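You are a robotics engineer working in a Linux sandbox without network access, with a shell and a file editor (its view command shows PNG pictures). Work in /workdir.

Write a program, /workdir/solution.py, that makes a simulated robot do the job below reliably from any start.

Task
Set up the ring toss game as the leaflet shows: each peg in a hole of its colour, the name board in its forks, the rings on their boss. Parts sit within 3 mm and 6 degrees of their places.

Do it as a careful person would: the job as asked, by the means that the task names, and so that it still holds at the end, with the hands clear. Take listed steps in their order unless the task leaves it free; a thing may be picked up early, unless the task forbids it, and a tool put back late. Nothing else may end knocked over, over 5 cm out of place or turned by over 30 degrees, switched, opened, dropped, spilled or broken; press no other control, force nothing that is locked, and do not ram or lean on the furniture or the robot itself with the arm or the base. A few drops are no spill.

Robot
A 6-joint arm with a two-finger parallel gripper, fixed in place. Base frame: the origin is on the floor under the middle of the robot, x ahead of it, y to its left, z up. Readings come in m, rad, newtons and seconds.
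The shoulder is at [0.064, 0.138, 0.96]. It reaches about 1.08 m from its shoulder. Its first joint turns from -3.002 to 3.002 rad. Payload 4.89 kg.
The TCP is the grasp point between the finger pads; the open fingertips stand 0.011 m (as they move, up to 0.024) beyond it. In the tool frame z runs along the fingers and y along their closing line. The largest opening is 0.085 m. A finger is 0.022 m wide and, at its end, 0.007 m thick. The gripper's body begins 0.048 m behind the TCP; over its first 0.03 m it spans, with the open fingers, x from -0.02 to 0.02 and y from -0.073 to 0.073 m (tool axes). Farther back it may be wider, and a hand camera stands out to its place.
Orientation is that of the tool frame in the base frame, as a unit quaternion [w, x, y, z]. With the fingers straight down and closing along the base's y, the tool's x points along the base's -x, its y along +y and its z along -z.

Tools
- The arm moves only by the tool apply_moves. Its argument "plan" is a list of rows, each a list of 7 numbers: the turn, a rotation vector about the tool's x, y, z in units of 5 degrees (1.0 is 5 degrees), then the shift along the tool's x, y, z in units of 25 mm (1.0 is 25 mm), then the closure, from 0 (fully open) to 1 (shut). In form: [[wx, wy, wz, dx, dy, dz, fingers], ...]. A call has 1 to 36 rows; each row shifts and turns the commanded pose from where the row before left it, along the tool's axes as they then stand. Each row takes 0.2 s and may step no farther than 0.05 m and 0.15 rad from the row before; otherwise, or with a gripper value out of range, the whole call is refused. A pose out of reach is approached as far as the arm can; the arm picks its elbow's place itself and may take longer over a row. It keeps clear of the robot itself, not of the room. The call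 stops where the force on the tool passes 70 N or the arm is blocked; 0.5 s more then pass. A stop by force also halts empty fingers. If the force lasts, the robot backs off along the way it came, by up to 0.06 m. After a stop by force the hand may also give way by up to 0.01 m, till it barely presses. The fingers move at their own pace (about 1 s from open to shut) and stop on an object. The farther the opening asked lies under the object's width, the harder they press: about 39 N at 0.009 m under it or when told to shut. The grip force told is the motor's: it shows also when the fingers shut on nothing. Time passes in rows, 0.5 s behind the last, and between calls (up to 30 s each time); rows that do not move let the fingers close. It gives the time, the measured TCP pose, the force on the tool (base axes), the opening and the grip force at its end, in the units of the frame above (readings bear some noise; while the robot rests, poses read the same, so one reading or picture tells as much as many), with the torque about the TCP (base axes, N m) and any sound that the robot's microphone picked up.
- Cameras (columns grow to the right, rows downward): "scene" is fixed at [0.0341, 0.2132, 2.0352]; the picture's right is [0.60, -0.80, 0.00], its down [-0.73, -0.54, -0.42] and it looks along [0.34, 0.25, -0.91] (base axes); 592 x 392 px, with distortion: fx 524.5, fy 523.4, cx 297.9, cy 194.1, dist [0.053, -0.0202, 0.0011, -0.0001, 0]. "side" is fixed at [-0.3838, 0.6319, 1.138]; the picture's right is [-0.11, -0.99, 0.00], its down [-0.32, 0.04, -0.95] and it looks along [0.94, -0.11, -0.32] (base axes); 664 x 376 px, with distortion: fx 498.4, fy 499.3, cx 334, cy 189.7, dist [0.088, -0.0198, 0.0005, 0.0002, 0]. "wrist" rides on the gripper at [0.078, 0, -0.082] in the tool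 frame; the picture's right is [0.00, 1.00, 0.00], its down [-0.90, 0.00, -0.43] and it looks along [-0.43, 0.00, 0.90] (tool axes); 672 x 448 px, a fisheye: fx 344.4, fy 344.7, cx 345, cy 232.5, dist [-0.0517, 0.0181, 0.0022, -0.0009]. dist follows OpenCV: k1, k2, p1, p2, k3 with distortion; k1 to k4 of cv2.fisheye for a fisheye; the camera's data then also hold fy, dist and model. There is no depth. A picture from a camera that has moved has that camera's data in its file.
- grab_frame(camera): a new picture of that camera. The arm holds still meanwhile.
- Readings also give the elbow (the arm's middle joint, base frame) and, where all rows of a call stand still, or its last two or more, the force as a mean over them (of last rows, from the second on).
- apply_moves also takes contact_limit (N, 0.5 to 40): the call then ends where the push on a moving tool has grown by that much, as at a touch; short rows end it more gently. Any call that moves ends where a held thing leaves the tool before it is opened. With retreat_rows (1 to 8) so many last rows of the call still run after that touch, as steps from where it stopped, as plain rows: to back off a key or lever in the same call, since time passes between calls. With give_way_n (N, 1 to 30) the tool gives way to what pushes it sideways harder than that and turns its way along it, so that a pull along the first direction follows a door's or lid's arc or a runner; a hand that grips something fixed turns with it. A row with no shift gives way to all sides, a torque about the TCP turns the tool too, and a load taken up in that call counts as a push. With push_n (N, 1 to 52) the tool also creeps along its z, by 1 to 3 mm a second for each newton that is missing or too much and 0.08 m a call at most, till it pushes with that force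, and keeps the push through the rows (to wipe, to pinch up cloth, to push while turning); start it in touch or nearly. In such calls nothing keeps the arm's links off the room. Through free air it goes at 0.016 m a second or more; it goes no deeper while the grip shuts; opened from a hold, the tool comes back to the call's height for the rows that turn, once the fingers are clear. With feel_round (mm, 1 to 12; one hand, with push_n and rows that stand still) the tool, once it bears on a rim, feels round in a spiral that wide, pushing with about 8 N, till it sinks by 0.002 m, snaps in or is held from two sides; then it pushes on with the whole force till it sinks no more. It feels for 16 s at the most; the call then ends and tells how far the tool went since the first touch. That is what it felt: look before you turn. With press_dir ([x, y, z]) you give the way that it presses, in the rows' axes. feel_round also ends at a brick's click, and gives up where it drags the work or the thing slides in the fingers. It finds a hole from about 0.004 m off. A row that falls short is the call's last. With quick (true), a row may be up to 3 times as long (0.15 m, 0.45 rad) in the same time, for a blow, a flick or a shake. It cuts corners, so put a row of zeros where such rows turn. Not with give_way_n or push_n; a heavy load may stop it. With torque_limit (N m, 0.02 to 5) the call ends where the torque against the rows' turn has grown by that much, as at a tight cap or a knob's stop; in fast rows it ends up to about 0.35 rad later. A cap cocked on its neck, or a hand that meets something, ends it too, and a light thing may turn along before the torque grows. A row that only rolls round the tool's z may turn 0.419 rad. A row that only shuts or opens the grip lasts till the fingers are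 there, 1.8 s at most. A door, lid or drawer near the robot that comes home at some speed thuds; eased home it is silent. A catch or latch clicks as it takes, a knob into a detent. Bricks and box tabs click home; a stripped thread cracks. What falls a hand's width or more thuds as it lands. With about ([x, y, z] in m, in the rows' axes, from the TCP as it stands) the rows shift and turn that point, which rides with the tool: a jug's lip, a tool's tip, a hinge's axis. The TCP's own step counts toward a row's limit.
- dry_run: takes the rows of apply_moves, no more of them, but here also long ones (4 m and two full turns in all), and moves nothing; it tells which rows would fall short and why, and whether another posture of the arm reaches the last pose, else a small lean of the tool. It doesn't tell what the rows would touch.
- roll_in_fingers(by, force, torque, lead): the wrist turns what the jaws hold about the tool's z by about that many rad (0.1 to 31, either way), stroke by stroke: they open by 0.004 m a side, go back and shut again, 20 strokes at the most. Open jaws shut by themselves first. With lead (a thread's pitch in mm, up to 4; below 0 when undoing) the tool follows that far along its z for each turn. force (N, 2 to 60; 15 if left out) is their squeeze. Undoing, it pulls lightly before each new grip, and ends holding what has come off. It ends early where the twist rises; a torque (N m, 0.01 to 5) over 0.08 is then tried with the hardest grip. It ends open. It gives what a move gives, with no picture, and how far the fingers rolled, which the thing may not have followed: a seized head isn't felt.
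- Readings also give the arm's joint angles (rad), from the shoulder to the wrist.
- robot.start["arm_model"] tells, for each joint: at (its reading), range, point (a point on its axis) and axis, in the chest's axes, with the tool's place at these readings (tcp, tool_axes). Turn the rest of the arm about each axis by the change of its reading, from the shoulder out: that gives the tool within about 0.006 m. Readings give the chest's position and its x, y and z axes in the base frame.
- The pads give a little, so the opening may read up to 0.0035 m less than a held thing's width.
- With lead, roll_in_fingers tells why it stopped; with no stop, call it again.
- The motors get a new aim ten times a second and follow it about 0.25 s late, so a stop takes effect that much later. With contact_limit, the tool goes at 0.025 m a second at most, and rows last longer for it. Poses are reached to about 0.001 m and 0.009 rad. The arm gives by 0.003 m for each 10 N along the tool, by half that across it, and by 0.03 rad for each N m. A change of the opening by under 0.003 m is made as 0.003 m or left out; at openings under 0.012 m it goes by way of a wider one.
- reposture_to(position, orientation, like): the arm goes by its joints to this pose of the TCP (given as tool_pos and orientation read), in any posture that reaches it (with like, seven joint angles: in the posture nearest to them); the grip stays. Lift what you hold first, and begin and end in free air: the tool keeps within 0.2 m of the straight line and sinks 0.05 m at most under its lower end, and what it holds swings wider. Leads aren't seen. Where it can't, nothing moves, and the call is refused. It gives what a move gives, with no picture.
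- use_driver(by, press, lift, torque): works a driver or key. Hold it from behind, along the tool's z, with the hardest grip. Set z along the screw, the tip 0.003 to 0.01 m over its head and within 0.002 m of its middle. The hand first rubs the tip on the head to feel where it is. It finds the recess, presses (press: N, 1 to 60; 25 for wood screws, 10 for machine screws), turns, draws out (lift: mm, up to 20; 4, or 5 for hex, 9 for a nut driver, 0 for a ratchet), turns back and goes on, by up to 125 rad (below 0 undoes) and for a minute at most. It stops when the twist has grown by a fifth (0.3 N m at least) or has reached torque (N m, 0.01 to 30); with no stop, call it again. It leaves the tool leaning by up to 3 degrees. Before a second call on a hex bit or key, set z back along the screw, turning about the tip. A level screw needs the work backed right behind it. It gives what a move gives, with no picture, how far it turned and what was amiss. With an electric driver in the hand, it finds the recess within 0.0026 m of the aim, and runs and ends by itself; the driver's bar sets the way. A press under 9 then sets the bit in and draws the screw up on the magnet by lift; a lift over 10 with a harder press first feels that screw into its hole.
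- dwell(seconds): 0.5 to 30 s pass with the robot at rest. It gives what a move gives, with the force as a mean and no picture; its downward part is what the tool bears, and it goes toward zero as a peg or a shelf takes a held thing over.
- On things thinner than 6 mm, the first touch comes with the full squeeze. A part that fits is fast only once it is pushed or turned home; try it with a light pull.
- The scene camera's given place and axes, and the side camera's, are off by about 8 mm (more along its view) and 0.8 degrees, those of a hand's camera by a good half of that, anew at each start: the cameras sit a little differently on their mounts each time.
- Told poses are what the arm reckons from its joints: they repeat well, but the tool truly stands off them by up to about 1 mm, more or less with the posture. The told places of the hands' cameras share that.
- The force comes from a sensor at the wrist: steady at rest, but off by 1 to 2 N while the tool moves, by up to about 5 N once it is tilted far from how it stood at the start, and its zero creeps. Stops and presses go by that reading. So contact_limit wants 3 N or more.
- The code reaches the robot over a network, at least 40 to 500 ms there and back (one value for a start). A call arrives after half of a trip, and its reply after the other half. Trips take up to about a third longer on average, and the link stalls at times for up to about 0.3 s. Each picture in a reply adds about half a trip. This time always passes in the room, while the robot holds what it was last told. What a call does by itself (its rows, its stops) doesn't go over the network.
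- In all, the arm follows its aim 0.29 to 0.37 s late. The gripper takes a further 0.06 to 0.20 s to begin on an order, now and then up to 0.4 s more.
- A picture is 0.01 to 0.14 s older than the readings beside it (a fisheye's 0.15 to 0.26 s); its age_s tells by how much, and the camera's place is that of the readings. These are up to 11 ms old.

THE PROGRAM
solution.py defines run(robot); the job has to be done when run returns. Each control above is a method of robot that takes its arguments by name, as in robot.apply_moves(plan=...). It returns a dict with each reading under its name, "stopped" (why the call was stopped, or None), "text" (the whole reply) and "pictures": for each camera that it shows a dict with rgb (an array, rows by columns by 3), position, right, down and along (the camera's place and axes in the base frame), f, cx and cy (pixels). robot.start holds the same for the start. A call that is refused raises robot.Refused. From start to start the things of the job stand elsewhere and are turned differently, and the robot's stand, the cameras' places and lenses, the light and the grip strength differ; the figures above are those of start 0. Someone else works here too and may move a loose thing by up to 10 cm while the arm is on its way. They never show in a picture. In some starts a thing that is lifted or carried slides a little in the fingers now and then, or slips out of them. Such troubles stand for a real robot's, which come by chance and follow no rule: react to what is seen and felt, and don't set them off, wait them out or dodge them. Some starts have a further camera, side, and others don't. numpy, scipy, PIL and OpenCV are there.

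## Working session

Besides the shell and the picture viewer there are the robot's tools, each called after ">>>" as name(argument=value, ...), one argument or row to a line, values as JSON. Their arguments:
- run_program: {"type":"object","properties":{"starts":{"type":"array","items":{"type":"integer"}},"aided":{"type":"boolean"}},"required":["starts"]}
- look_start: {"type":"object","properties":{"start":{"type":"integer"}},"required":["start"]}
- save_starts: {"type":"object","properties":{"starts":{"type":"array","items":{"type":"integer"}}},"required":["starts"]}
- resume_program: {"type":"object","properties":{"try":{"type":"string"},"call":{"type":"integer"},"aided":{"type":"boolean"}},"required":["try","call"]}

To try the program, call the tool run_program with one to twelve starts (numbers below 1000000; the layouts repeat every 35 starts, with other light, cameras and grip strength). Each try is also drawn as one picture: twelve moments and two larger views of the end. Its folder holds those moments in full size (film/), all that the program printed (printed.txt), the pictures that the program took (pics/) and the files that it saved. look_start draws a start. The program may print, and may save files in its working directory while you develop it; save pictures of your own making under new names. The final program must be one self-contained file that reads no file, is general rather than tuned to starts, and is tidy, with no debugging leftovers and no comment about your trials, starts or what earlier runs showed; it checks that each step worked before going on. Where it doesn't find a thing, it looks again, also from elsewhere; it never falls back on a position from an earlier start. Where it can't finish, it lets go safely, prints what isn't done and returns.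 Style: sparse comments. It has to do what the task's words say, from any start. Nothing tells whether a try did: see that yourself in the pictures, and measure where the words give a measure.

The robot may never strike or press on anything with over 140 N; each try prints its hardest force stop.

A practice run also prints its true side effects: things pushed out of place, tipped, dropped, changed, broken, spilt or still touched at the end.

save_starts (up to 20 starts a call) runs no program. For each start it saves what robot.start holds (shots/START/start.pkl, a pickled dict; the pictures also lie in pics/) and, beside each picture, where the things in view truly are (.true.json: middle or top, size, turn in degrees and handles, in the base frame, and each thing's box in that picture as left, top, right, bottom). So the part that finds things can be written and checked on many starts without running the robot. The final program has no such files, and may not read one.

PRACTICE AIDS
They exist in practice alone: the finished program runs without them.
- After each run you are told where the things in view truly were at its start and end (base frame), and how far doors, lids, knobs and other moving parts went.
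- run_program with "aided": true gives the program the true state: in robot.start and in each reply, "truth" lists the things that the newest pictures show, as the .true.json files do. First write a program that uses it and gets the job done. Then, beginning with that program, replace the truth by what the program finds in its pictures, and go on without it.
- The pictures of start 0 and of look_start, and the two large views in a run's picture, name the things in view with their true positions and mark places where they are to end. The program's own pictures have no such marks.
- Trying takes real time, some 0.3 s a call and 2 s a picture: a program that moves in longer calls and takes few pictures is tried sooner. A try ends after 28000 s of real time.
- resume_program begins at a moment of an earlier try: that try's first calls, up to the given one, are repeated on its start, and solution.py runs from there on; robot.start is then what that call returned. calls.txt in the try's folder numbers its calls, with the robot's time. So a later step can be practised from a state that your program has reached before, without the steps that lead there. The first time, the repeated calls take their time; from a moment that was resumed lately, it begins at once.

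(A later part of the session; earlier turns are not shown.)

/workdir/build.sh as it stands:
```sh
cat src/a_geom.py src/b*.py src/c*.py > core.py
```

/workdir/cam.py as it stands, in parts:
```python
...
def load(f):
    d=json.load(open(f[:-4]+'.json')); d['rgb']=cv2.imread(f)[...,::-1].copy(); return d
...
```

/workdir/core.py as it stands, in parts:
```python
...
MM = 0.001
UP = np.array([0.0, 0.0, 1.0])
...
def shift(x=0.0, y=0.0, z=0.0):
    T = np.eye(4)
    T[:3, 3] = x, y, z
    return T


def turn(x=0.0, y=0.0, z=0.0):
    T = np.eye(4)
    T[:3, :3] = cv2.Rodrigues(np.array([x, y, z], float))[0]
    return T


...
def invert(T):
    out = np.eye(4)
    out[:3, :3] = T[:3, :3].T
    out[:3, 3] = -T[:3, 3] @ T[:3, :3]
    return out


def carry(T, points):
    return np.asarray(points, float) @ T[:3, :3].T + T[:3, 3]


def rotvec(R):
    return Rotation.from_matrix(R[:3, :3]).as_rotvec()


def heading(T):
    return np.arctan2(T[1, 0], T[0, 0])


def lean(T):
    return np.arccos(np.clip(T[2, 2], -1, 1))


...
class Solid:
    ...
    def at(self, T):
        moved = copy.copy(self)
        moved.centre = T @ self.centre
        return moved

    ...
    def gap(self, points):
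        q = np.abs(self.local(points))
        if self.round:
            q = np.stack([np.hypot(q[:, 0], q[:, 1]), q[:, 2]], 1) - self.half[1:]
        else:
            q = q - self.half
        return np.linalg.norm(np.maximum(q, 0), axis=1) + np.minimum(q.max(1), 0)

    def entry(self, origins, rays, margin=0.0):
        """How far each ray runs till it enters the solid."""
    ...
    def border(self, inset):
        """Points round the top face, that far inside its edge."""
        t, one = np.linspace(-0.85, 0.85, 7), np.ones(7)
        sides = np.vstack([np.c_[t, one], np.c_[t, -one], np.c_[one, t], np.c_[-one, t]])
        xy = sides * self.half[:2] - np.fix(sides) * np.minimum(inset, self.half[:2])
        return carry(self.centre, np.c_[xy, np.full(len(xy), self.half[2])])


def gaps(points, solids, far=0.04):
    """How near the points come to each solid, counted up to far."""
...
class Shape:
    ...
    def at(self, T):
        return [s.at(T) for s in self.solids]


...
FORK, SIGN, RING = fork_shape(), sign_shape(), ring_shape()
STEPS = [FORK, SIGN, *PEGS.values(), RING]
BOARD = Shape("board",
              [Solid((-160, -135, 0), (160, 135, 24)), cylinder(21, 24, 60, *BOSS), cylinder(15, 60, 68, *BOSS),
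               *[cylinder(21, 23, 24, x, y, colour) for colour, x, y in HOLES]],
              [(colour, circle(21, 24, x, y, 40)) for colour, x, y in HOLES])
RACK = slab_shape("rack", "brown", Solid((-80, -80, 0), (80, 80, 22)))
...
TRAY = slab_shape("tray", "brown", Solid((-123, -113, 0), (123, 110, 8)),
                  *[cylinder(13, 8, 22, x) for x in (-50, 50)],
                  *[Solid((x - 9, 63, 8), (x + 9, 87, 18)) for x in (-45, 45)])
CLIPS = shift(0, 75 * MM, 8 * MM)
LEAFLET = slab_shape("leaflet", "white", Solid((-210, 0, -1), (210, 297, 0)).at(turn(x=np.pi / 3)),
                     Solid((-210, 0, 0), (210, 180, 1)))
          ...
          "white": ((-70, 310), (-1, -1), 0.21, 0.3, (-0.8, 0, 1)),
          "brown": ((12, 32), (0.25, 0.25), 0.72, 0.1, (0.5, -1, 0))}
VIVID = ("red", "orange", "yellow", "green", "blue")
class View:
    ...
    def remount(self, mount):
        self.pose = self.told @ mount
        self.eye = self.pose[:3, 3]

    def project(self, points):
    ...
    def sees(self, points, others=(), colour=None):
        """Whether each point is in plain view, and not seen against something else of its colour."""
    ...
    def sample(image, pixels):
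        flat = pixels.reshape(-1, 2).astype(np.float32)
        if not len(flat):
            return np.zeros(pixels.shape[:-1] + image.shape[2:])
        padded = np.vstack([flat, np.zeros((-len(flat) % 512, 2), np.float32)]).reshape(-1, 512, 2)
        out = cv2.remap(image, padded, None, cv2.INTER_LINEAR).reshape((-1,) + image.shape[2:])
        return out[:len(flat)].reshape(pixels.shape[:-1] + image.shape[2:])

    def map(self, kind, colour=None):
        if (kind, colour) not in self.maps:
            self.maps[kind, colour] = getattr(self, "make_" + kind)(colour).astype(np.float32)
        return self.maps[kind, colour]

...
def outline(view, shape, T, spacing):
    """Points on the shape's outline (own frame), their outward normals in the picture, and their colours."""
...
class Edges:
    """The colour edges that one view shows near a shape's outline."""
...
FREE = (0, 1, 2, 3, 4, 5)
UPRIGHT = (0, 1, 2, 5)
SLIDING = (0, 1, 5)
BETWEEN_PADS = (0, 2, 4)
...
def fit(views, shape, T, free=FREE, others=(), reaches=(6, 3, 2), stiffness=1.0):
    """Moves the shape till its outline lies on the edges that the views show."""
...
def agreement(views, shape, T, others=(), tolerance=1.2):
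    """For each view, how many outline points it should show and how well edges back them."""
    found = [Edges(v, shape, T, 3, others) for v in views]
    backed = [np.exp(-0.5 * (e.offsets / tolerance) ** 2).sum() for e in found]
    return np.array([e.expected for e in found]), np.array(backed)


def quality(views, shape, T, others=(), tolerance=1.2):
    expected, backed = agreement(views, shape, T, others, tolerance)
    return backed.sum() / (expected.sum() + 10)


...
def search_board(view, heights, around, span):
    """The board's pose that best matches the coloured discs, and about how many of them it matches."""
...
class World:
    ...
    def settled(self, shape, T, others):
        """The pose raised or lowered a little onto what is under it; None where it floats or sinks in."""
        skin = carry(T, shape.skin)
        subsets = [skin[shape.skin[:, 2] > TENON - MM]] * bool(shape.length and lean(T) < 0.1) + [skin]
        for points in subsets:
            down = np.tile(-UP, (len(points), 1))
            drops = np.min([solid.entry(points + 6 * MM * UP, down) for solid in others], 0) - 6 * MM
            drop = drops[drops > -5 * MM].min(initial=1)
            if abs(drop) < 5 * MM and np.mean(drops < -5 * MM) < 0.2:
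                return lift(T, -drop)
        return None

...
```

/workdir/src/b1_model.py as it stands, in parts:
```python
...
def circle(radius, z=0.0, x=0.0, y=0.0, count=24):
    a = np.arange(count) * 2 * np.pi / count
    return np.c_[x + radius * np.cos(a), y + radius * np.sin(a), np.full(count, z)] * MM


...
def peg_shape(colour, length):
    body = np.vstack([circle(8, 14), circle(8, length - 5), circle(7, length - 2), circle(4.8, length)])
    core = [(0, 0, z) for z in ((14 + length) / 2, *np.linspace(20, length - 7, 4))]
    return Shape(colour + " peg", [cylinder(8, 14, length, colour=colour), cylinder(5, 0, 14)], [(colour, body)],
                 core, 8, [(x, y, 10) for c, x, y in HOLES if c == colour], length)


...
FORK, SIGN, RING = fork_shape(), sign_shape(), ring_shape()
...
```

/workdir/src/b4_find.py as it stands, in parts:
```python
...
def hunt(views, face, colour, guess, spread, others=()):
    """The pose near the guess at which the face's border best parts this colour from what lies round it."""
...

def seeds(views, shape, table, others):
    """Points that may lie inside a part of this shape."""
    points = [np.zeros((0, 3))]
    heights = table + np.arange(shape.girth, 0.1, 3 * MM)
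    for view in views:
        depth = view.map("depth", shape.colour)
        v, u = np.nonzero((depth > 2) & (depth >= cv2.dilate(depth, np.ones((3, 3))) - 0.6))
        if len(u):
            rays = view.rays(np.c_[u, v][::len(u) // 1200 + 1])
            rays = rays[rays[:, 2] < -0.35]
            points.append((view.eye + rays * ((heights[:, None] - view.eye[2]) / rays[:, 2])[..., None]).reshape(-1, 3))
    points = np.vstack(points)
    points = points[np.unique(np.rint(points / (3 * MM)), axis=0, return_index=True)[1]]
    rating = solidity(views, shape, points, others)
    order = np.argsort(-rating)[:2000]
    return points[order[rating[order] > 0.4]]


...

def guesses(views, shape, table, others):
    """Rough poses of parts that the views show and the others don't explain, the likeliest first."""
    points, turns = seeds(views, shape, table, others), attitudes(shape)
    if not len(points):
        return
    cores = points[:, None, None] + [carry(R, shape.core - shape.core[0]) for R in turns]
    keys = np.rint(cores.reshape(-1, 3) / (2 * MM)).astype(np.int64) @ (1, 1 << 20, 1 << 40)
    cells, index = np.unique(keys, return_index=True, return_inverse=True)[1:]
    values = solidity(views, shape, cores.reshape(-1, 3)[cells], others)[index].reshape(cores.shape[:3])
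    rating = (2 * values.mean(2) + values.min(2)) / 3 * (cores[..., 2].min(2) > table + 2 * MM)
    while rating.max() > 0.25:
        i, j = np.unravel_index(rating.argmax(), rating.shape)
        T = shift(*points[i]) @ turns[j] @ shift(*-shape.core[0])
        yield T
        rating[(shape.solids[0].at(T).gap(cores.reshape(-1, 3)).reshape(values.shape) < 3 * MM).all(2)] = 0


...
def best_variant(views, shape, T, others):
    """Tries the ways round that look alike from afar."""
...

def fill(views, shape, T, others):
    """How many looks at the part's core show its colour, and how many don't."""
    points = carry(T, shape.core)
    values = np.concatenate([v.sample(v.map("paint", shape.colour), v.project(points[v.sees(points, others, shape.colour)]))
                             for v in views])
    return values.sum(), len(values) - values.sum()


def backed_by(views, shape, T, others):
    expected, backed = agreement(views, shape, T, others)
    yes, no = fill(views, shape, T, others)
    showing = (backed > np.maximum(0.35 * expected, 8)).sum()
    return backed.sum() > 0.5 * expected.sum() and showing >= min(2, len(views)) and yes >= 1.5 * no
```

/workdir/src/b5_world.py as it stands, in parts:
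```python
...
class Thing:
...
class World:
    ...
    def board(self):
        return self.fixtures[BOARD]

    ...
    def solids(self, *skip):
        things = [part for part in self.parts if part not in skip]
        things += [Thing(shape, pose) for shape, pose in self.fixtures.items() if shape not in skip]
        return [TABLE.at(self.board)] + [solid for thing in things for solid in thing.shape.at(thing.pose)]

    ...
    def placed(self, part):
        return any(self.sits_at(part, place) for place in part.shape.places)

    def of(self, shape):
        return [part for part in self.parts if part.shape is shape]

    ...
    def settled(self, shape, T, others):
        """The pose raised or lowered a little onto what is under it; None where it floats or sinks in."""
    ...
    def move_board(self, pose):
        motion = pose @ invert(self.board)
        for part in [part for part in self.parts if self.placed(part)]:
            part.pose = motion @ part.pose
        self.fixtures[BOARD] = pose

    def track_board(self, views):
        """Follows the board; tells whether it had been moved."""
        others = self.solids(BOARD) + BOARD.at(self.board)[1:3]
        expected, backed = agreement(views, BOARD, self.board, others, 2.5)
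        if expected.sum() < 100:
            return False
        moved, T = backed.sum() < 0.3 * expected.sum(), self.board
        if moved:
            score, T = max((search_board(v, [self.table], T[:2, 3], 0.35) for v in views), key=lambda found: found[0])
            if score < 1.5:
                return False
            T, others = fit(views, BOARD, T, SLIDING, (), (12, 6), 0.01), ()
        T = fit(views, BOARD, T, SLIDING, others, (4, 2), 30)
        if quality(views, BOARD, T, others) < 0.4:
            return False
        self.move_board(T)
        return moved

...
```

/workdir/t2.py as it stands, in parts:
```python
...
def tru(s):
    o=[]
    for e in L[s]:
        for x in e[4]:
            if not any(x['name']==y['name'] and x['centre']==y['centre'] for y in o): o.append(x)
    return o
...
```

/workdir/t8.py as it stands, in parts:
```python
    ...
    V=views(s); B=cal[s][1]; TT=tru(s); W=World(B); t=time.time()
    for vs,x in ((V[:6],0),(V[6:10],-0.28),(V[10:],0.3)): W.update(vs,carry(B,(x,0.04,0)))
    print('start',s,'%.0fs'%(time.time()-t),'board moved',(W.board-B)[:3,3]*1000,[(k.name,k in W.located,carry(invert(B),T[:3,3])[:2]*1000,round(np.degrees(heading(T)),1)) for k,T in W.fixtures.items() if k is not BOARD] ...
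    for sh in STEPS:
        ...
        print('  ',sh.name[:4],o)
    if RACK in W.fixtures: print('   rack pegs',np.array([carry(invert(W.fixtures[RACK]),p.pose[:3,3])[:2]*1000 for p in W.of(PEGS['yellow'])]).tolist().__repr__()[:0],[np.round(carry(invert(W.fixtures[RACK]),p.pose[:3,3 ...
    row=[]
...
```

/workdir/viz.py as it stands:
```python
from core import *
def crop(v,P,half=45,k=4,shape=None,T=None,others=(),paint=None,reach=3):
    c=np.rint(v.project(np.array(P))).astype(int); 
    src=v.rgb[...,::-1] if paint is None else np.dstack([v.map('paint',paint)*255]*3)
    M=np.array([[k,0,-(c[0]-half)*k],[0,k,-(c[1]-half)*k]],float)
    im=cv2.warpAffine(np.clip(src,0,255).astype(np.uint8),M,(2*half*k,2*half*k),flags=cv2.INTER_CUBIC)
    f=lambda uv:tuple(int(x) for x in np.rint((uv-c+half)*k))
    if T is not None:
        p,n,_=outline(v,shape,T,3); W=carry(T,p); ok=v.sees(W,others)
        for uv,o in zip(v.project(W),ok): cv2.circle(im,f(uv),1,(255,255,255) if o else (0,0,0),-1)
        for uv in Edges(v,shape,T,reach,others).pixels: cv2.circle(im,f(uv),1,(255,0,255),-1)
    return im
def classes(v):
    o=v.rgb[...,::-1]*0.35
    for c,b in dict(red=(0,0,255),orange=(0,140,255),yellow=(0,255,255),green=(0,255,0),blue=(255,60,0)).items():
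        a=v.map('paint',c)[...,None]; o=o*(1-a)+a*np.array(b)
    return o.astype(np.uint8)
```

```bash
cd /workdir; python3 - <<'E'
s=open('src/b5_world.py').read()
a=s.index("    def track_board(")
s=s[:a]+'''    def track_board(self, views, closely):
        """Follows the board; tells whether it had been moved."""
        others = self.solids(BOARD) + BOARD.at(self.board)[1:3]
        expected, backed = agreement(views, BOARD, self.board, others, 2.5)
        moved, T = backed.sum() < 0.3 * expected.sum(), self.board
        if expected.sum() < 100 or not (moved or closely):
            return False
        if moved:
            score, T = max((search_board(v, [self.table], T[:2, 3], 0.35) for v in views), key=lambda found: found[0])
            if score < 1.5:
                return False
            T, others = fit(views, BOARD, T, SLIDING, (), (12, 6), 0.01), ()
        T = fit(views, BOARD, T, SLIDING, others, (4, 2), 30)
        if quality(views, BOARD, T, others) < 0.4:
            return False
        self.move_board(T)
        return moved

    def track_fixture(self, shape, views, spot):
        others, face = self.solids(shape)[1:], shape.solids[0]

        def rating(T):
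            expected, backed = agreement(views, shape, T, others, 2.5)
            yes, no = painted_share(views, carry(T, face.border(7 * MM)), shape.colour, others)
            return min((backed.sum() + 20) / (expected.sum() + 50), (yes + 2) / (yes + no + 4) - 0.15), expected.sum()

        guess = self.fixtures.get(shape, shift(*spot[:2], self.table) @ turn(z=heading(self.board)))
        views = [v for v in views if face.at(guess).gap(v.eye[None])[0] < 0.4]
        if not views or face.at(guess).gap(spot[None])[0] > 0.2:
            return
        before, evidence = rating(guess) if shape in self.located else (0, np.inf)
        if before > 0.45 or evidence < 200:
            return
        T = hunt(views, face, shape.colour, guess, (0.13, 0.13, 0, 0, 0, 0.35))
        T = fit(views, shape, T, SLIDING, others, (8, 4, 2))
        after, evidence = rating(T)
        if after > max(0.5, before + 0.15) and evidence > 200:
            self.fixtures[shape] = T
            self.located.add(shape)

    def fitted(self, views, shape, guess, others):
        """The pose near the guess that the views back, or None."""
        views = views_of(views, carry(guess, shape.core[0]))
        if len(views) < 2:
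            return None
        if shape is SIGN:
            T = hunt(views, SIGN.solids[0], "white", guess, (0.02, 0.02, 0.005, 0, 0, 0.08))
            T = fit(views, SIGN, T, UPRIGHT, others, (6, 3, 2))
            return T if backed_by(views, SIGN, T, others) else None
        T = best_variant(views, shape, guess, others)
        return self.settled(shape, T, others) if backed_by(views, shape, T, others) else None

    def find(self, views, shape, spot, radius):
        others, found = self.solids(), []
        if shape is SIGN:
            rough = [self.fixtures[base] @ place for base, place in ((BOARD, SIGN.places[0]), (TRAY, CLIPS))
                     if base in self.fixtures]
        else:
            rough = itertools.islice(guesses(views, shape, np.r_[spot[:2], self.table], radius, others), 6)
        for guess in rough:
            T = self.fitted(views, shape, guess, others)
            if T is not None:
                found.append((quality(views, shape, T, others), T))
                if found[-1][0] > 0.75:
                    break
        return max(found, key=lambda entry: entry[0])[1] if found else None

    def update(self, views, spot, radius):
        """Brings what lies round the spot in line with the views."""
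        self.track_board(views, np.linalg.norm((spot - self.board[:3, 3])[:2]) < 0.12)
        for shape in (RACK, TRAY, LEAFLET):
            self.track_fixture(shape, views, spot)
        for part in list(self.parts):
            near, others = views_of(views, part.middle), self.solids(part)
            yes, no = painted_share(near, carry(part.pose, part.shape.core), part.shape.colour, others)
            if no > max(yes, 3):
                self.parts.remove(part)
        for shape in STEPS:
            while len(self.of(shape)) < len(shape.places) and (T := self.find(views, shape, spot, radius)) is not None:
                self.parts.append(Thing(shape, T))
        for part in self.parts:
            if np.linalg.norm((part.middle - spot)[:2]) < radius and not self.placed(part):
                T = self.fitted(views, part.shape, part.pose, self.solids(part))
                part.pose = part.pose if T is None else T


def views_of(views, point):
    return [v for v in views if np.linalg.norm(v.eye - point) < 0.45 and v.sees(point[None])[0]]


'''
open('src/b5_world.py','w').write(s)
s=open('src/b4_find.py').read()
a=s.index("def fill("); b=s.index("def backed_by")
s=s[:a]+'''def painted_share(views, points, colour, others):
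    """How many looks at the points show this colour, and how many don't."""
    yes = count = 0.0
    for view in views:
        values = view.sample(view.map("paint", colour), view.project(points[view.sees(points, others, colour)]))
        yes, count = yes + values.sum(), count + len(values)
    return yes, count - yes


'''+s[b:]
s=s.replace("fill(views, shape, T, others)","painted_share(views, carry(T, shape.core), shape.colour, others)")
s=s.replace("def seeds(views, shape, table, others):","def seeds(views, shape, spot, radius, others):").replace('"""Points that may lie inside a part of this shape."""','"""Points round a spot on the table that may lie inside a part of this shape."""').replace("heights = table +","heights = spot[2] +")
s=s.replace("""    points = np.vstack(points)
    points = points[np.unique""","""    points = np.vstack(points)
    points = points[np.linalg.norm((points - spot)[:, :2], axis=1) < radius]
    points = points[np.unique""")
s=s.replace("def guesses(views, shape, table, others):","def guesses(views, shape, spot, radius, others):").replace("seeds(views, shape, table, others), att","seeds(views, shape, spot, radius, others), att").replace("> table + 2 * MM","> spot[2] + 2 * MM")
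open('src/b4_find.py','w').write(s)
s=open('t8.py').read()
s=s.replace("((V[:6],0),(V[6:10],-0.28),(V[10:],0.3)): W.update(vs,carry(B,(x,0.04,0)))","((V[6:10],-0.28),(V[10:],0.3)): W.update(vs,carry(B,(x,0.04,0)),0.2)").replace("round(np.degrees(heading(T)),1)","round(float(np.degrees(heading(T))),1)")
s='\n'.join(l for l in s.split('\n') if 'rack pegs' not in l)
open('t8.py','w').write(s)
E
sh build.sh; time python3 t8.py
```

```text
start 1 14s board moved [0. 0. 0.] [('leaflet', True, array([ -1.8, 172.5]), -45.1), ('rack', True, array([-279.7,   33.5]), -45.1), ('tray', True, array([315.7,  32. ]), -45.3)]
   fork  [ 0.7 -0.2  0.6] t0/0 yaw-1.4 [ 0.1 -0.7 -0.4] t0/0 yaw1.8
   name  [ 0.5 -0.5  0.3] t0/0 yaw-0.2
   blue  [0.6 0.  0.1] t0/0 [ 0.3 -0.5  0.1] t0/0 [-0.1 -0.4  0.1] t0/0
   yell  [ 0.2 -0.1 -0.4] t0/0 [ 0.5 -0.6 -0.4] t0/0 [-0.2  0.4 -0.4] t0/0
   red   [-0.3 -0.3  0.1] t0/0 [-0.1  0.4  0.1] t0/0 [0.7 0.1 0.1] t90/90
   ring  [ 0.1 -0.3  0.1] t0/0 [-0.3  0.4  0.1] t0/0 [0.1 0.2 0.1] t0/0
start 21 14s board moved [0. 0. 0.] [('leaflet', True, array([  7.3, 159.8]), -45.1), ('rack', True, array([-268.8,   17.2]), -45.3)]
   fork 
   name 
   blue  [ 0.6 -0.7  0.6] t0/0 [ 0.7 -0.2  0.6] t0/0 [ 1.4 -0.3  0.6] t0/0
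   yell  [ 0.2 -0.3  0.1] t0/0 [ 1.2 -0.   0.1] t0/0 [ 1.  -0.5  0.1] t0/0
   red   [ 0.1 -0.5  5.8] t54/54 [ 0.8 -0.5  0.6] t0/0 [-0.9 -1.5  0.6] t90/90
   ring 
start 27 15s board moved [0. 0. 0.] [('leaflet', True, array([-71.8, 198.8]), -41.8), ('rack', True, array([-281.7,   39.6]), -45.7), ('tray', True, array([315.2,  38.5]), -45.1)]
   fork  [0.8 0.1 0.3] t90/90 [ 1.   0.5 -0.2] t0/0 yaw2.7
   name  [ 0.5  0.1 -0.6] t0/0 yaw-0.1
   blue  [1.  0.5 0.3] t0/0 [1.1 0.3 0.3] t0/0 [0.9 0.6 0.3] t0/0
   yell  [ 0.2  0.8 -0.2] t0/0 [ 0.2  0.3 -0.2] t0/0 [ 0.2  0.6 -0.2] t0/0
   red   [0.7 0.4 0.3] t0/0 [0.2 0.7 3. ] t49/53 [1.2 0.9 0.3] t90/90
   ring  [0.8 0.2 0.3] t0/0 [0.7 0.4 0.3] t0/0 [0.5 0.6 0.3] t0/0
start 31 14s board moved [0. 0. 0.] [('leaflet', True, array([-11.6, 182.3]), -44.9), ('rack', True, array([-278. ,   21.4]), -45.0), ('tray', True, array([314.5,  65.7]), -45.0)]
   fork  [-0.4  0.1  0.1] t0/0 yaw1.7 [-0.   0.5  0.6] t90/90
   name  [ 0.3  0.9 -0.5] t0/0 yaw0.0
   blue  [-0.5  0.4  0.6] t0/0 [ 0.  -0.3  0.6] t0/0 [-0.4 -0.   0.6] t0/0
   yell  [0.1 0.  0.1] t0/0 [-0.3  0.4  0.1] t0/0 [-0.7 -0.4  0.1] t0/0
   red   [-0.5  0.   3.3] t43/48 [-0.7  0.4  2.9] t38/44 [-0.5  0.3  0.6] t0/0
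   ring  [-0.4 -0.3  0.6] t0/0 [-0.3  0.3  0.6] t0/0 [-0.6  0.   0.6] t0/0
start 34 17s board moved [0. 0. 0.] [('leaflet', True, array([ -2.7, 227.6]), -44.7), ('rack', True, array([-294.1,   73.4]), -45.5), ('tray', True, array([320.7, 106.1]), -44.9)]
   fork  [ 0.6 -0.8 -0.6] t0/0 yaw1.4 [ 0.1 -0.4 -0.1] t90/90
   name  [-0.6 -1.1 -0. ] t0/0 yaw0.1
   blue  [ 1.  -0.7 -0.1] t0/0 [ 1.   0.3 -0.1] t0/0 [ 1.  -0.4 -0.1] t0/0
   yell  [ 0.3 -0.4 -0.6] t0/0 [ 0.2  0.  -0.6] t0/0 [ 0.3 -0.7 -0.6] t0/0
   red   [ 0.6 -0.1 -0.1] t0/0 [ 0.7 -0.4 -0.1] t0/0 [ 7.5  5.2 -0.1] t90/90
   ring  [-0.5 -0.4 -0.1] t0/0 [-0.3 -0.7 -0.1] t0/0 [ 0.5 -1.1 -0.1] t0/0
start 8 18s board moved [0. 0. 0.] [('leaflet', True, array([-73.2, 197.7]), -44.8), ('rack', True, array([-284.7,   32.9]), -45.3), ('tray', True, array([309.1,  73.1]), -45.4)]
   fork  [-0.7 -0.2 -1.1] t0/0 yaw1.2 [-0.2  0.3 -0.1] t0/0 yaw0.3
   name  [-0.8  0.2 -0.9] t0/0 yaw-0.3
   blue  [-0.3 -0.5 -0.6] t0/0 [-0.2 -1.1 -0.6] t0/0 [ 0.5  0.2 -0.6] t0/0
   yell  [-0.2  0.2 -1.1] t0/0 [-0.7 -0.1 -1.1] t0/0 [ 0.1 -0.5 -1.1] t0/0
   red   [-0.8 -0.5 -0.6] t0/0 [ 0.1 -0.2 -0.6] t0/0 [-1.3 -1.3 -0.6] t90/90
   ring  [-1.   0.2 -0.6] t0/0 [-1.5  0.3 -0.6] t0/0 [-0.5  1.1 -0.6] t0/0
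real	1m32.419s
user	1m42.047s
sys	0m2.112s
```

View /workdir/v/a.png

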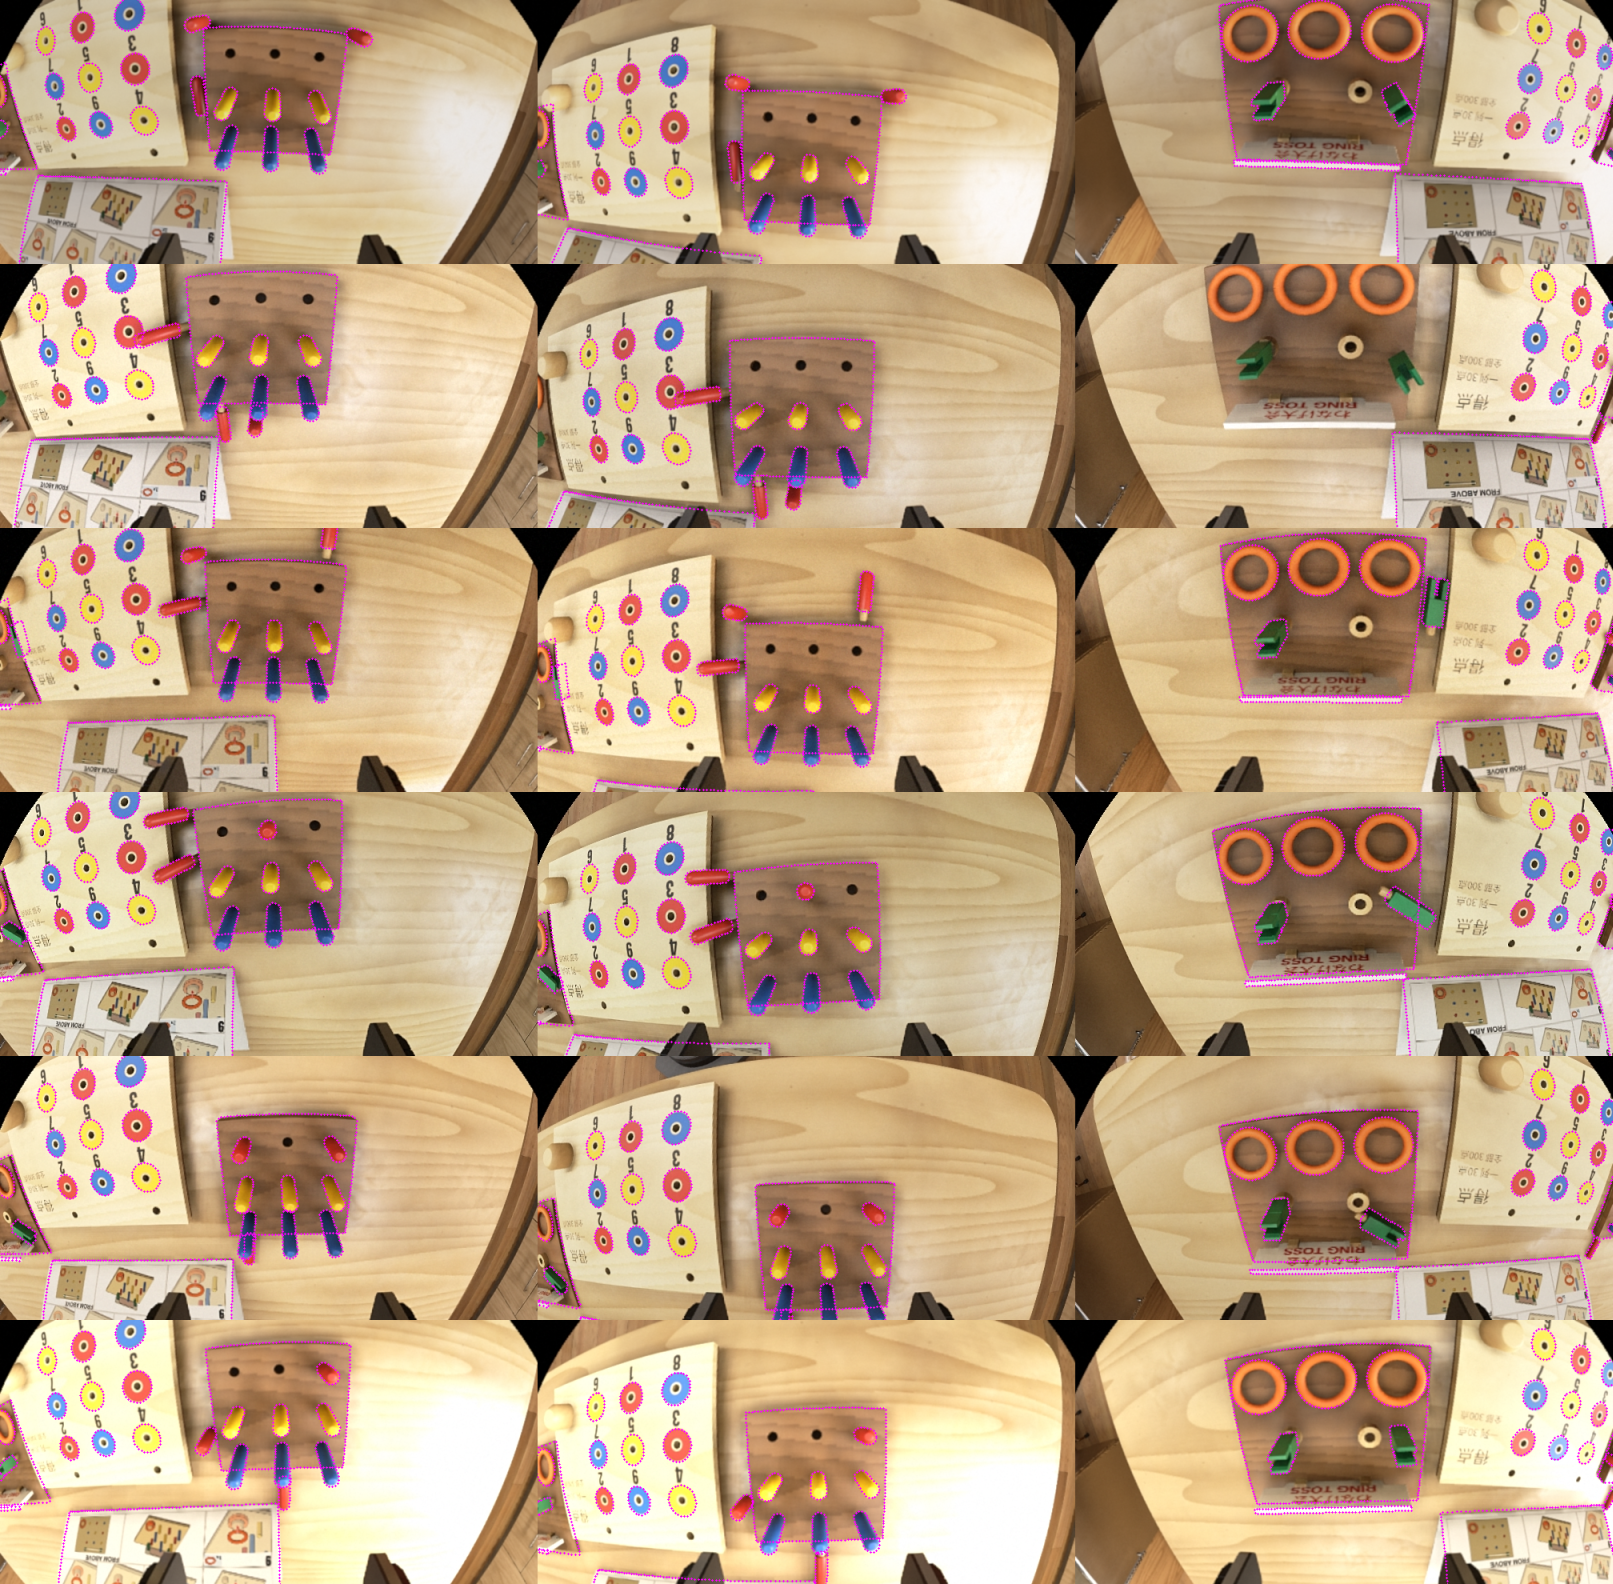

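```bash
cd /workdir; cat > t9.py <<'E'
from t2 import *; from viz import *
import collections
D=collections.defaultdict(list); ims=[]
for s in L:
    V=views(s)[6:10]; B=cal[s][1]; W=World(B); W.update(V,carry(B,(-0.28,0.04,0)),0.2)
    for p in W.parts:
        if not p.shape.length: continue
        oth=W.solids(p)
        if lean(p.pose)>0.3 and lean(p.pose)<1.3:
            x=min(tru(s),key=lambda x:np.linalg.norm(p.middle-x['centre']))
            T=fit(V,p.shape,p.pose,FREE,oth,(3,3,3,2,2,2),0.01); print(s,'lean',np.degrees(lean(p.pose)).round(1),np.degrees(lean(T)).round(1),x['tilt'])
            ims.append(np.hstack([crop(v,p.middle,40,3,p.shape,T,oth) for v in V]))
            continue
        for v in V:
            e=Edges(v,p.shape,p.pose,3,oth); mm=np.linalg.norm(v.eye-p.middle)/v.focal[0]*1000
            for q,o in zip(e.points,e.offsets):
                d=(p.shape.length-q[2])*1000
                k='head0' if d<0.5 else 'head2' if d<2.5 else 'head5' if d<5.5 else 'foot' if q[2]<0.0145 else 'side'
                D[p.shape.colour,lean(p.pose)>1,k].append(o*mm)
for k in sorted(D): print(k,len(D[k]),round(np.median(D[k]),2))
cv2.imwrite('v/a.png',np.vstack(ims))
s=21; V=views(s)[10:]; B=cal[s][1]; W=World(B); oth=W.solids()[1:]
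T=hunt(V,TRAY.solids[0],'brown',B@shift(0.3,0.04),(0.13,0.13,0,0,0,0.35)); print(carry(invert(B),T[:3,3])*1000); T=fit(V,TRAY,T,SLIDING,oth,(8,4,2)); print(carry(invert(B),T[:3,3])*1000,agreement(V,TRAY,T,oth,2.5),painted_share(V,carry(T,TRAY.solids[0].border(0.007)),'brown',oth))
E
python3 t9.py
```

```text
21 lean 53.6 53.7 54
27 lean 48.7 49.6 53
31 lean 43.0 42.9 48
31 lean 37.6 38.2 44
('blue', np.False_, 'foot') 558 -0.38
('blue', np.False_, 'head2') 443 -0.97
('blue', np.False_, 'head5') 344 -0.33
('blue', np.False_, 'side') 1939 -0.18
('red', np.False_, 'foot') 253 -0.37
('red', np.False_, 'head2') 99 -0.87
('red', np.False_, 'head5') 268 -0.29
('red', np.False_, 'side') 417 -0.22
('red', np.True_, 'foot') 55 -0.93
('red', np.True_, 'head0') 48 -0.09
('red', np.True_, 'head2') 29 -0.54
('red', np.True_, 'head5') 34 -0.56
('red', np.True_, 'side') 402 -0.28
('yellow', np.False_, 'foot') 577 -0.32
('yellow', np.False_, 'head2') 250 -0.42
('yellow', np.False_, 'head5') 516 -0.06
('yellow', np.False_, 'side') 1216 -0.09
[327.6  22.3   0. ]
[325.   23.9   0. ] (array([289, 204, 303, 226]), array([187.2,  93.3, 183. , 128.2])) (np.float32(58.49766), np.float32(38.50234))
```

View /workdir/v/a.png

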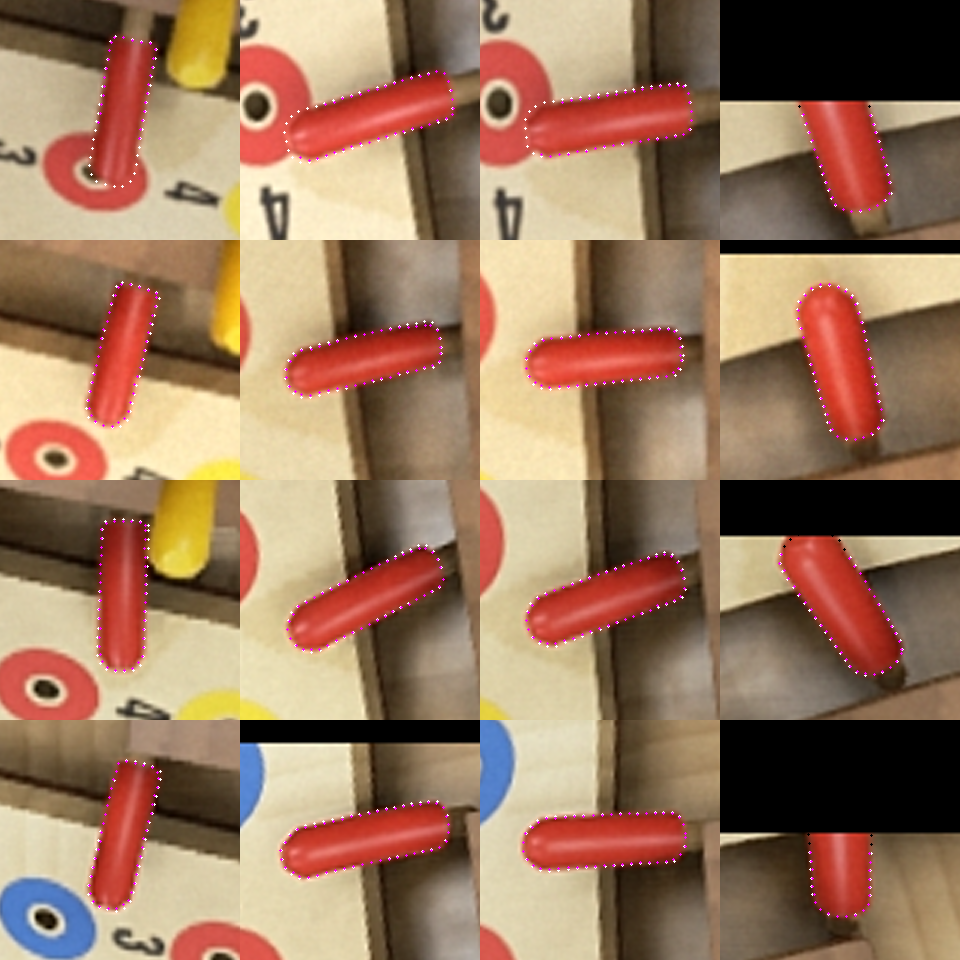

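```bash
cd /workdir; python3 - <<'E'
s=open('src/b1_model.py').read()
s=s.replace("body = np.vstack([circle(8, 14), circle(8, length - 5), circle(7, length - 2), circle(4.8, length)])",
"profile = ((7.2, 14.4), (7.8, 15.4), (7.8, length - 5.5), (6.2, length - 2.3), (4.2, length - 0.3))\n    body = np.vstack([circle(*ring) for ring in profile])")
open('src/b1_model.py','w').write(s)
s=open('src/b2_view.py').read()
s=s.replace('"brown": ((12, 32), (0.25, 0.25)','"brown": ((12, 33), (0.2, 0.2)')
open('src/b2_view.py','w').write(s)
s=open('src/b5_world.py').read()
s=s.replace("(yes + 2) / (yes + no + 4) - 0.15)","(yes + 2) / (yes + no + 4))")
s=s.replace('''        skin = carry(T, shape.skin)
''','''        skin = carry(T, shape.skin)
        if 0.1 < lean(T) and abs(T[2, 2]) > 0.01:
            return T if abs(gaps(skin, others).min()) < 4 * MM else None
''')
open('src/b5_world.py','w').write(s)
E
sh build.sh; python3 t8.py 21 27 31 | grep -v -e blue -e yell
cat > t10.py <<'E'
from core import *; import pickle
np.set_printoptions(precision=1,suppress=True,linewidth=150)
from viz import crop
mount,B=pickle.load(open('runs/007_start1/cal.pkl','rb'))
def in_hand(view, shape, held, down):
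    def rate(T):
        expected, backed = agreement([view], shape, T, (), 1.5)
        return backed[0] - 0.35 * expected[0]
    T=max((shift(*down*s*MM)@held for s in range(-6,44,2)),key=rate)
    return T,fit([view],shape,T,BETWEEN_PADS,(),(4,2),ST)
ims=[]
for ST in (1,30):
  for run in ('007','010'):
    for i,(tag,p,T,w,tr) in enumerate(pickle.load(open(f'runs/{run}_start1/log.pkl','rb'))):
        if tag not in('held','over') or w<0.005: continue
        x=min(tr,key=lambda x:np.linalg.norm(x['centre']-T[:3,3])); sh=[s for s in STEPS if s.name in x['name']][0]
        h=(sh.length or (0.012 if sh is RING else 0.06))/2
        P=invert(T)@shift(*x['centre'])@turn(z=np.radians(x['yaw']))@shift(z=-h); P[1,3]=0
        v=View(p,mount); v.told=invert(T)@v.told; v.remount(mount); down=-UP@T[:3,:3]
        G=shift(*-down*0.007)@P
        A,F=in_hand(v,sh,G,down); e=invert(P)@F
        print(ST,run,i,sh.name,(A-P)[:3,3]*1000,(F-P)[:3,3]*1000,np.degrees(rotvec(F@invert(P))),round(quality([v],sh,F),2))
        if ST==30:
            im=np.clip(v.rgb[...,::-1],0,255).astype(np.uint8).copy()
            for uv in v.project(carry(F,outline(v,sh,F,4)[0])): cv2.circle(im,(int(round(uv[0])),int(round(uv[1]))),1,(255,255,255),-1)
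            for uv in Edges(v,sh,F,3).pixels: cv2.circle(im,(int(round(uv[0])),int(round(uv[1]))),1,(255,0,255),-1)
            ims.append(im[100:,235:455])
ims=ims[::2]; cv2.imwrite('v/a.png',np.hstack(ims))
E
python3 t10.py
```

```text
start 21 11s board moved [0. 0. 0.] [('leaflet', True, array([  7.3, 159.8]), -45.1), ('rack', True, array([-268.8,   17.2]), -45.3), ('tray', True, array([325. ,  23.9]), -45.2)]
   fork  [0.8 0.1 1.1] t0/0 yaw-0.2 [ 0.7 -0.5  0.1] t0/0 yaw2.0
   name  [ 0.7 -0.5  0.5] t0/0 yaw-0.1
   red   [-0.4  0.   1.3] t55/54 [ 0.8 -0.5  0.6] t0/0 [1.6 1.  1.8] t98/90
   ring  [0.2 0.3 0.6] t0/0 [ 0.7 -0.6  0.6] t0/0 [ 0.5 -0.6  0.6] t0/0
start 27 15s board moved [0. 0. 0.] [('leaflet', True, array([-71.8, 198.8]), -41.8), ('rack', True, array([-281.7,   39.6]), -45.6), ('tray', True, array([315.3,  38.5]), -45.1)]
   fork  [0.8 0.1 0.3] t90/90 [ 1.   0.5 -0.2] t0/0 yaw2.5
   name  [ 0.4  0.1 -0.6] t0/0 yaw-0.1
   red   [-0.2  1.   0.4] t53/53 [0.6 0.5 0.3] t0/0 [0.4 0.3 0.3] t90/90
   ring  [0.8 0.2 0.3] t0/0 [0.7 0.4 0.3] t0/0 [0.5 0.6 0.3] t0/0
start 31 18s board moved [0. 0. 0.] [('leaflet', True, array([-11.6, 182.3]), -44.9), ('rack', True, array([-278. ,   21.4]), -45.0), ('tray', True, array([314.5,  65.7]), -45.0)]
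   fork  [-0.4  0.1  0.1] t0/0 yaw1.7 [-0.   0.5  0.6] t90/90
   name  [ 0.2  0.9 -0.5] t0/0 yaw0.0
   red   [-0.9  0.3  1.5] t47/48 [-0.5  0.3  0.6] t0/0 [-1.2  1.1  1.9] t43/44
   ring  [-0.4 -0.3  0.6] t0/0 [-0.3  0.3  0.6] t0/0 [-0.6  0.   0.6] t0/0
1 007 6 fork [-0.  0. -1.] [-1.1  0.   0.8] [ 0.  -0.4 -0. ] 0.64
1 007 7 fork [ 0. -0.  1.] [-1.  -0.   0.3] [ 0.  -1.8  0. ] 0.55
1 007 10 fork [-0.  0. -1.] [-2.1  0.   0.7] [ 0.  -2.2  0. ] 0.39
1 007 11 fork [0. 0. 1.] [-1.5  0.   1.7] [ 0.  -0.6  0. ] 0.57
1 007 18 blue peg [0. 0. 1.] [0.5 0.  2.5] [-0.   1.7  0. ] 0.66
1 007 19 blue peg [0. 0. 1.] [0.5 0.  1.2] [-0.   0.9  0. ] 0.22
1 007 22 blue peg [ 0. -0.  1.] [-0.4 -0.   3.1] [-0.   1.9 -0. ] 0.62
1 007 23 blue peg [ 0. -0. -1.] [-1.1 -0.   2.3] [0.  1.5 0. ] 0.16
1 007 26 blue peg [0. 0. 1.] [-0.6  0.   5.1] [-0.   2.7 -0. ] 0.52
1 007 27 blue peg [ 0. -0.  1.] [-1.3 -0.   4.1] [ 0.   1.8 -0. ] 0.16
1 007 30 ring [ 0.  0. -1.] [ 0.2  0.  -0.3] [0.  1.5 0. ] 0.42
1 007 31 ring [ 0. -0. -1.] [ 0.1 -0.   0. ] [0.  0.7 0. ] 0.47
1 007 34 ring [ 0.  0. -1.] [-0.5  0.   0.9] [-0.   0.2 -0. ] 0.51
1 007 35 ring [ 0. -0. -1.] [ 0.1 -0.  -0.1] [0.  1.5 0. ] 0.38
1 010 4 name board [0. 0. 1.] [-3.5  0.  -2.4] [-0. -2. -0.] 0.62
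1 010 5 name board [ 0. -0. 13.] [ 9.8 -0.   8.9] [-0.  -4.7  0. ] 0.47
1 010 10 blue peg [0. 0. 1.] [0.2 0.  3.5] [0.  2.7 0. ] 0.53
1 010 18 yellow peg [0.6 0.  0.8] [ 0.3  0.  -1. ] [ 0.  -1.7  0. ] 0.55
30 007 6 fork [-0.  0. -1.] [-1.1  0.   0.5] [ 0.  -0.7  0. ] 0.65
30 007 7 fork [ 0. -0.  1.] [-1.1 -0.   0.8] [ 0.  -1.3  0. ] 0.54
30 007 10 fork [-0.  0. -1.] [-0.6  0.  -0.8] [ 0.  -0.2 -0. ] 0.39
30 007 11 fork [0. 0. 1.] [-1.5  0.   1.5] [ 0.  -0.8  0. ] 0.58
30 007 18 blue peg [0. 0. 1.] [0.8 0.  1.3] [-0.   1.1  0. ] 0.63
30 007 19 blue peg [0. 0. 1.] [0.4 0.  0.8] [-0.   0.6  0. ] 0.24
30 007 22 blue peg [ 0. -0.  1.] [ 0.1 -0.   1.2] [-0.   0.8  0. ] 0.59
30 007 23 blue peg [ 0. -0. -1.] [ 0.1 -0.  -0.7] [0.  0.2 0. ] 0.15
30 007 26 blue peg [0. 0. 1.] [0.3 0.  1.6] [-0.   0.8 -0. ] 0.46
30 007 27 blue peg [ 0. -0.  1.] [-0.5 -0.   0.8] [0.  0.1 0. ] 0.18
30 007 30 ring [ 0.  0. -1.] [ 0.2  0.  -0.3] [ 0.   1.3 -0. ] 0.41
30 007 31 ring [ 0. -0. -1.] [ 0.1 -0.  -0. ] [ 0.   0.9 -0. ] 0.47
30 007 34 ring [ 0.  0. -1.] [-0.4  0.   0.7] [-0.   0.5 -0. ] 0.51
30 007 35 ring [ 0. -0. -1.] [ 0.1 -0.  -0.1] [ 0.   1.5 -0. ] 0.37
30 010 4 name board [0. 0. 1.] [-1.  0. -1.] [-0.  -0.9  0. ] 0.61
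30 010 5 name board [ 0. -0. 13.] [-1.8 -0.  12.5] [-0.  -2.1 -0. ] 0.41
30 010 10 blue peg [0. 0. 1.] [0.7 0.  1.2] [0.  1.3 0. ] 0.54
30 010 18 yellow peg [0.6 0.  0.8] [0.3 0.  0. ] [-0.  -0.3  0. ] 0.55
```

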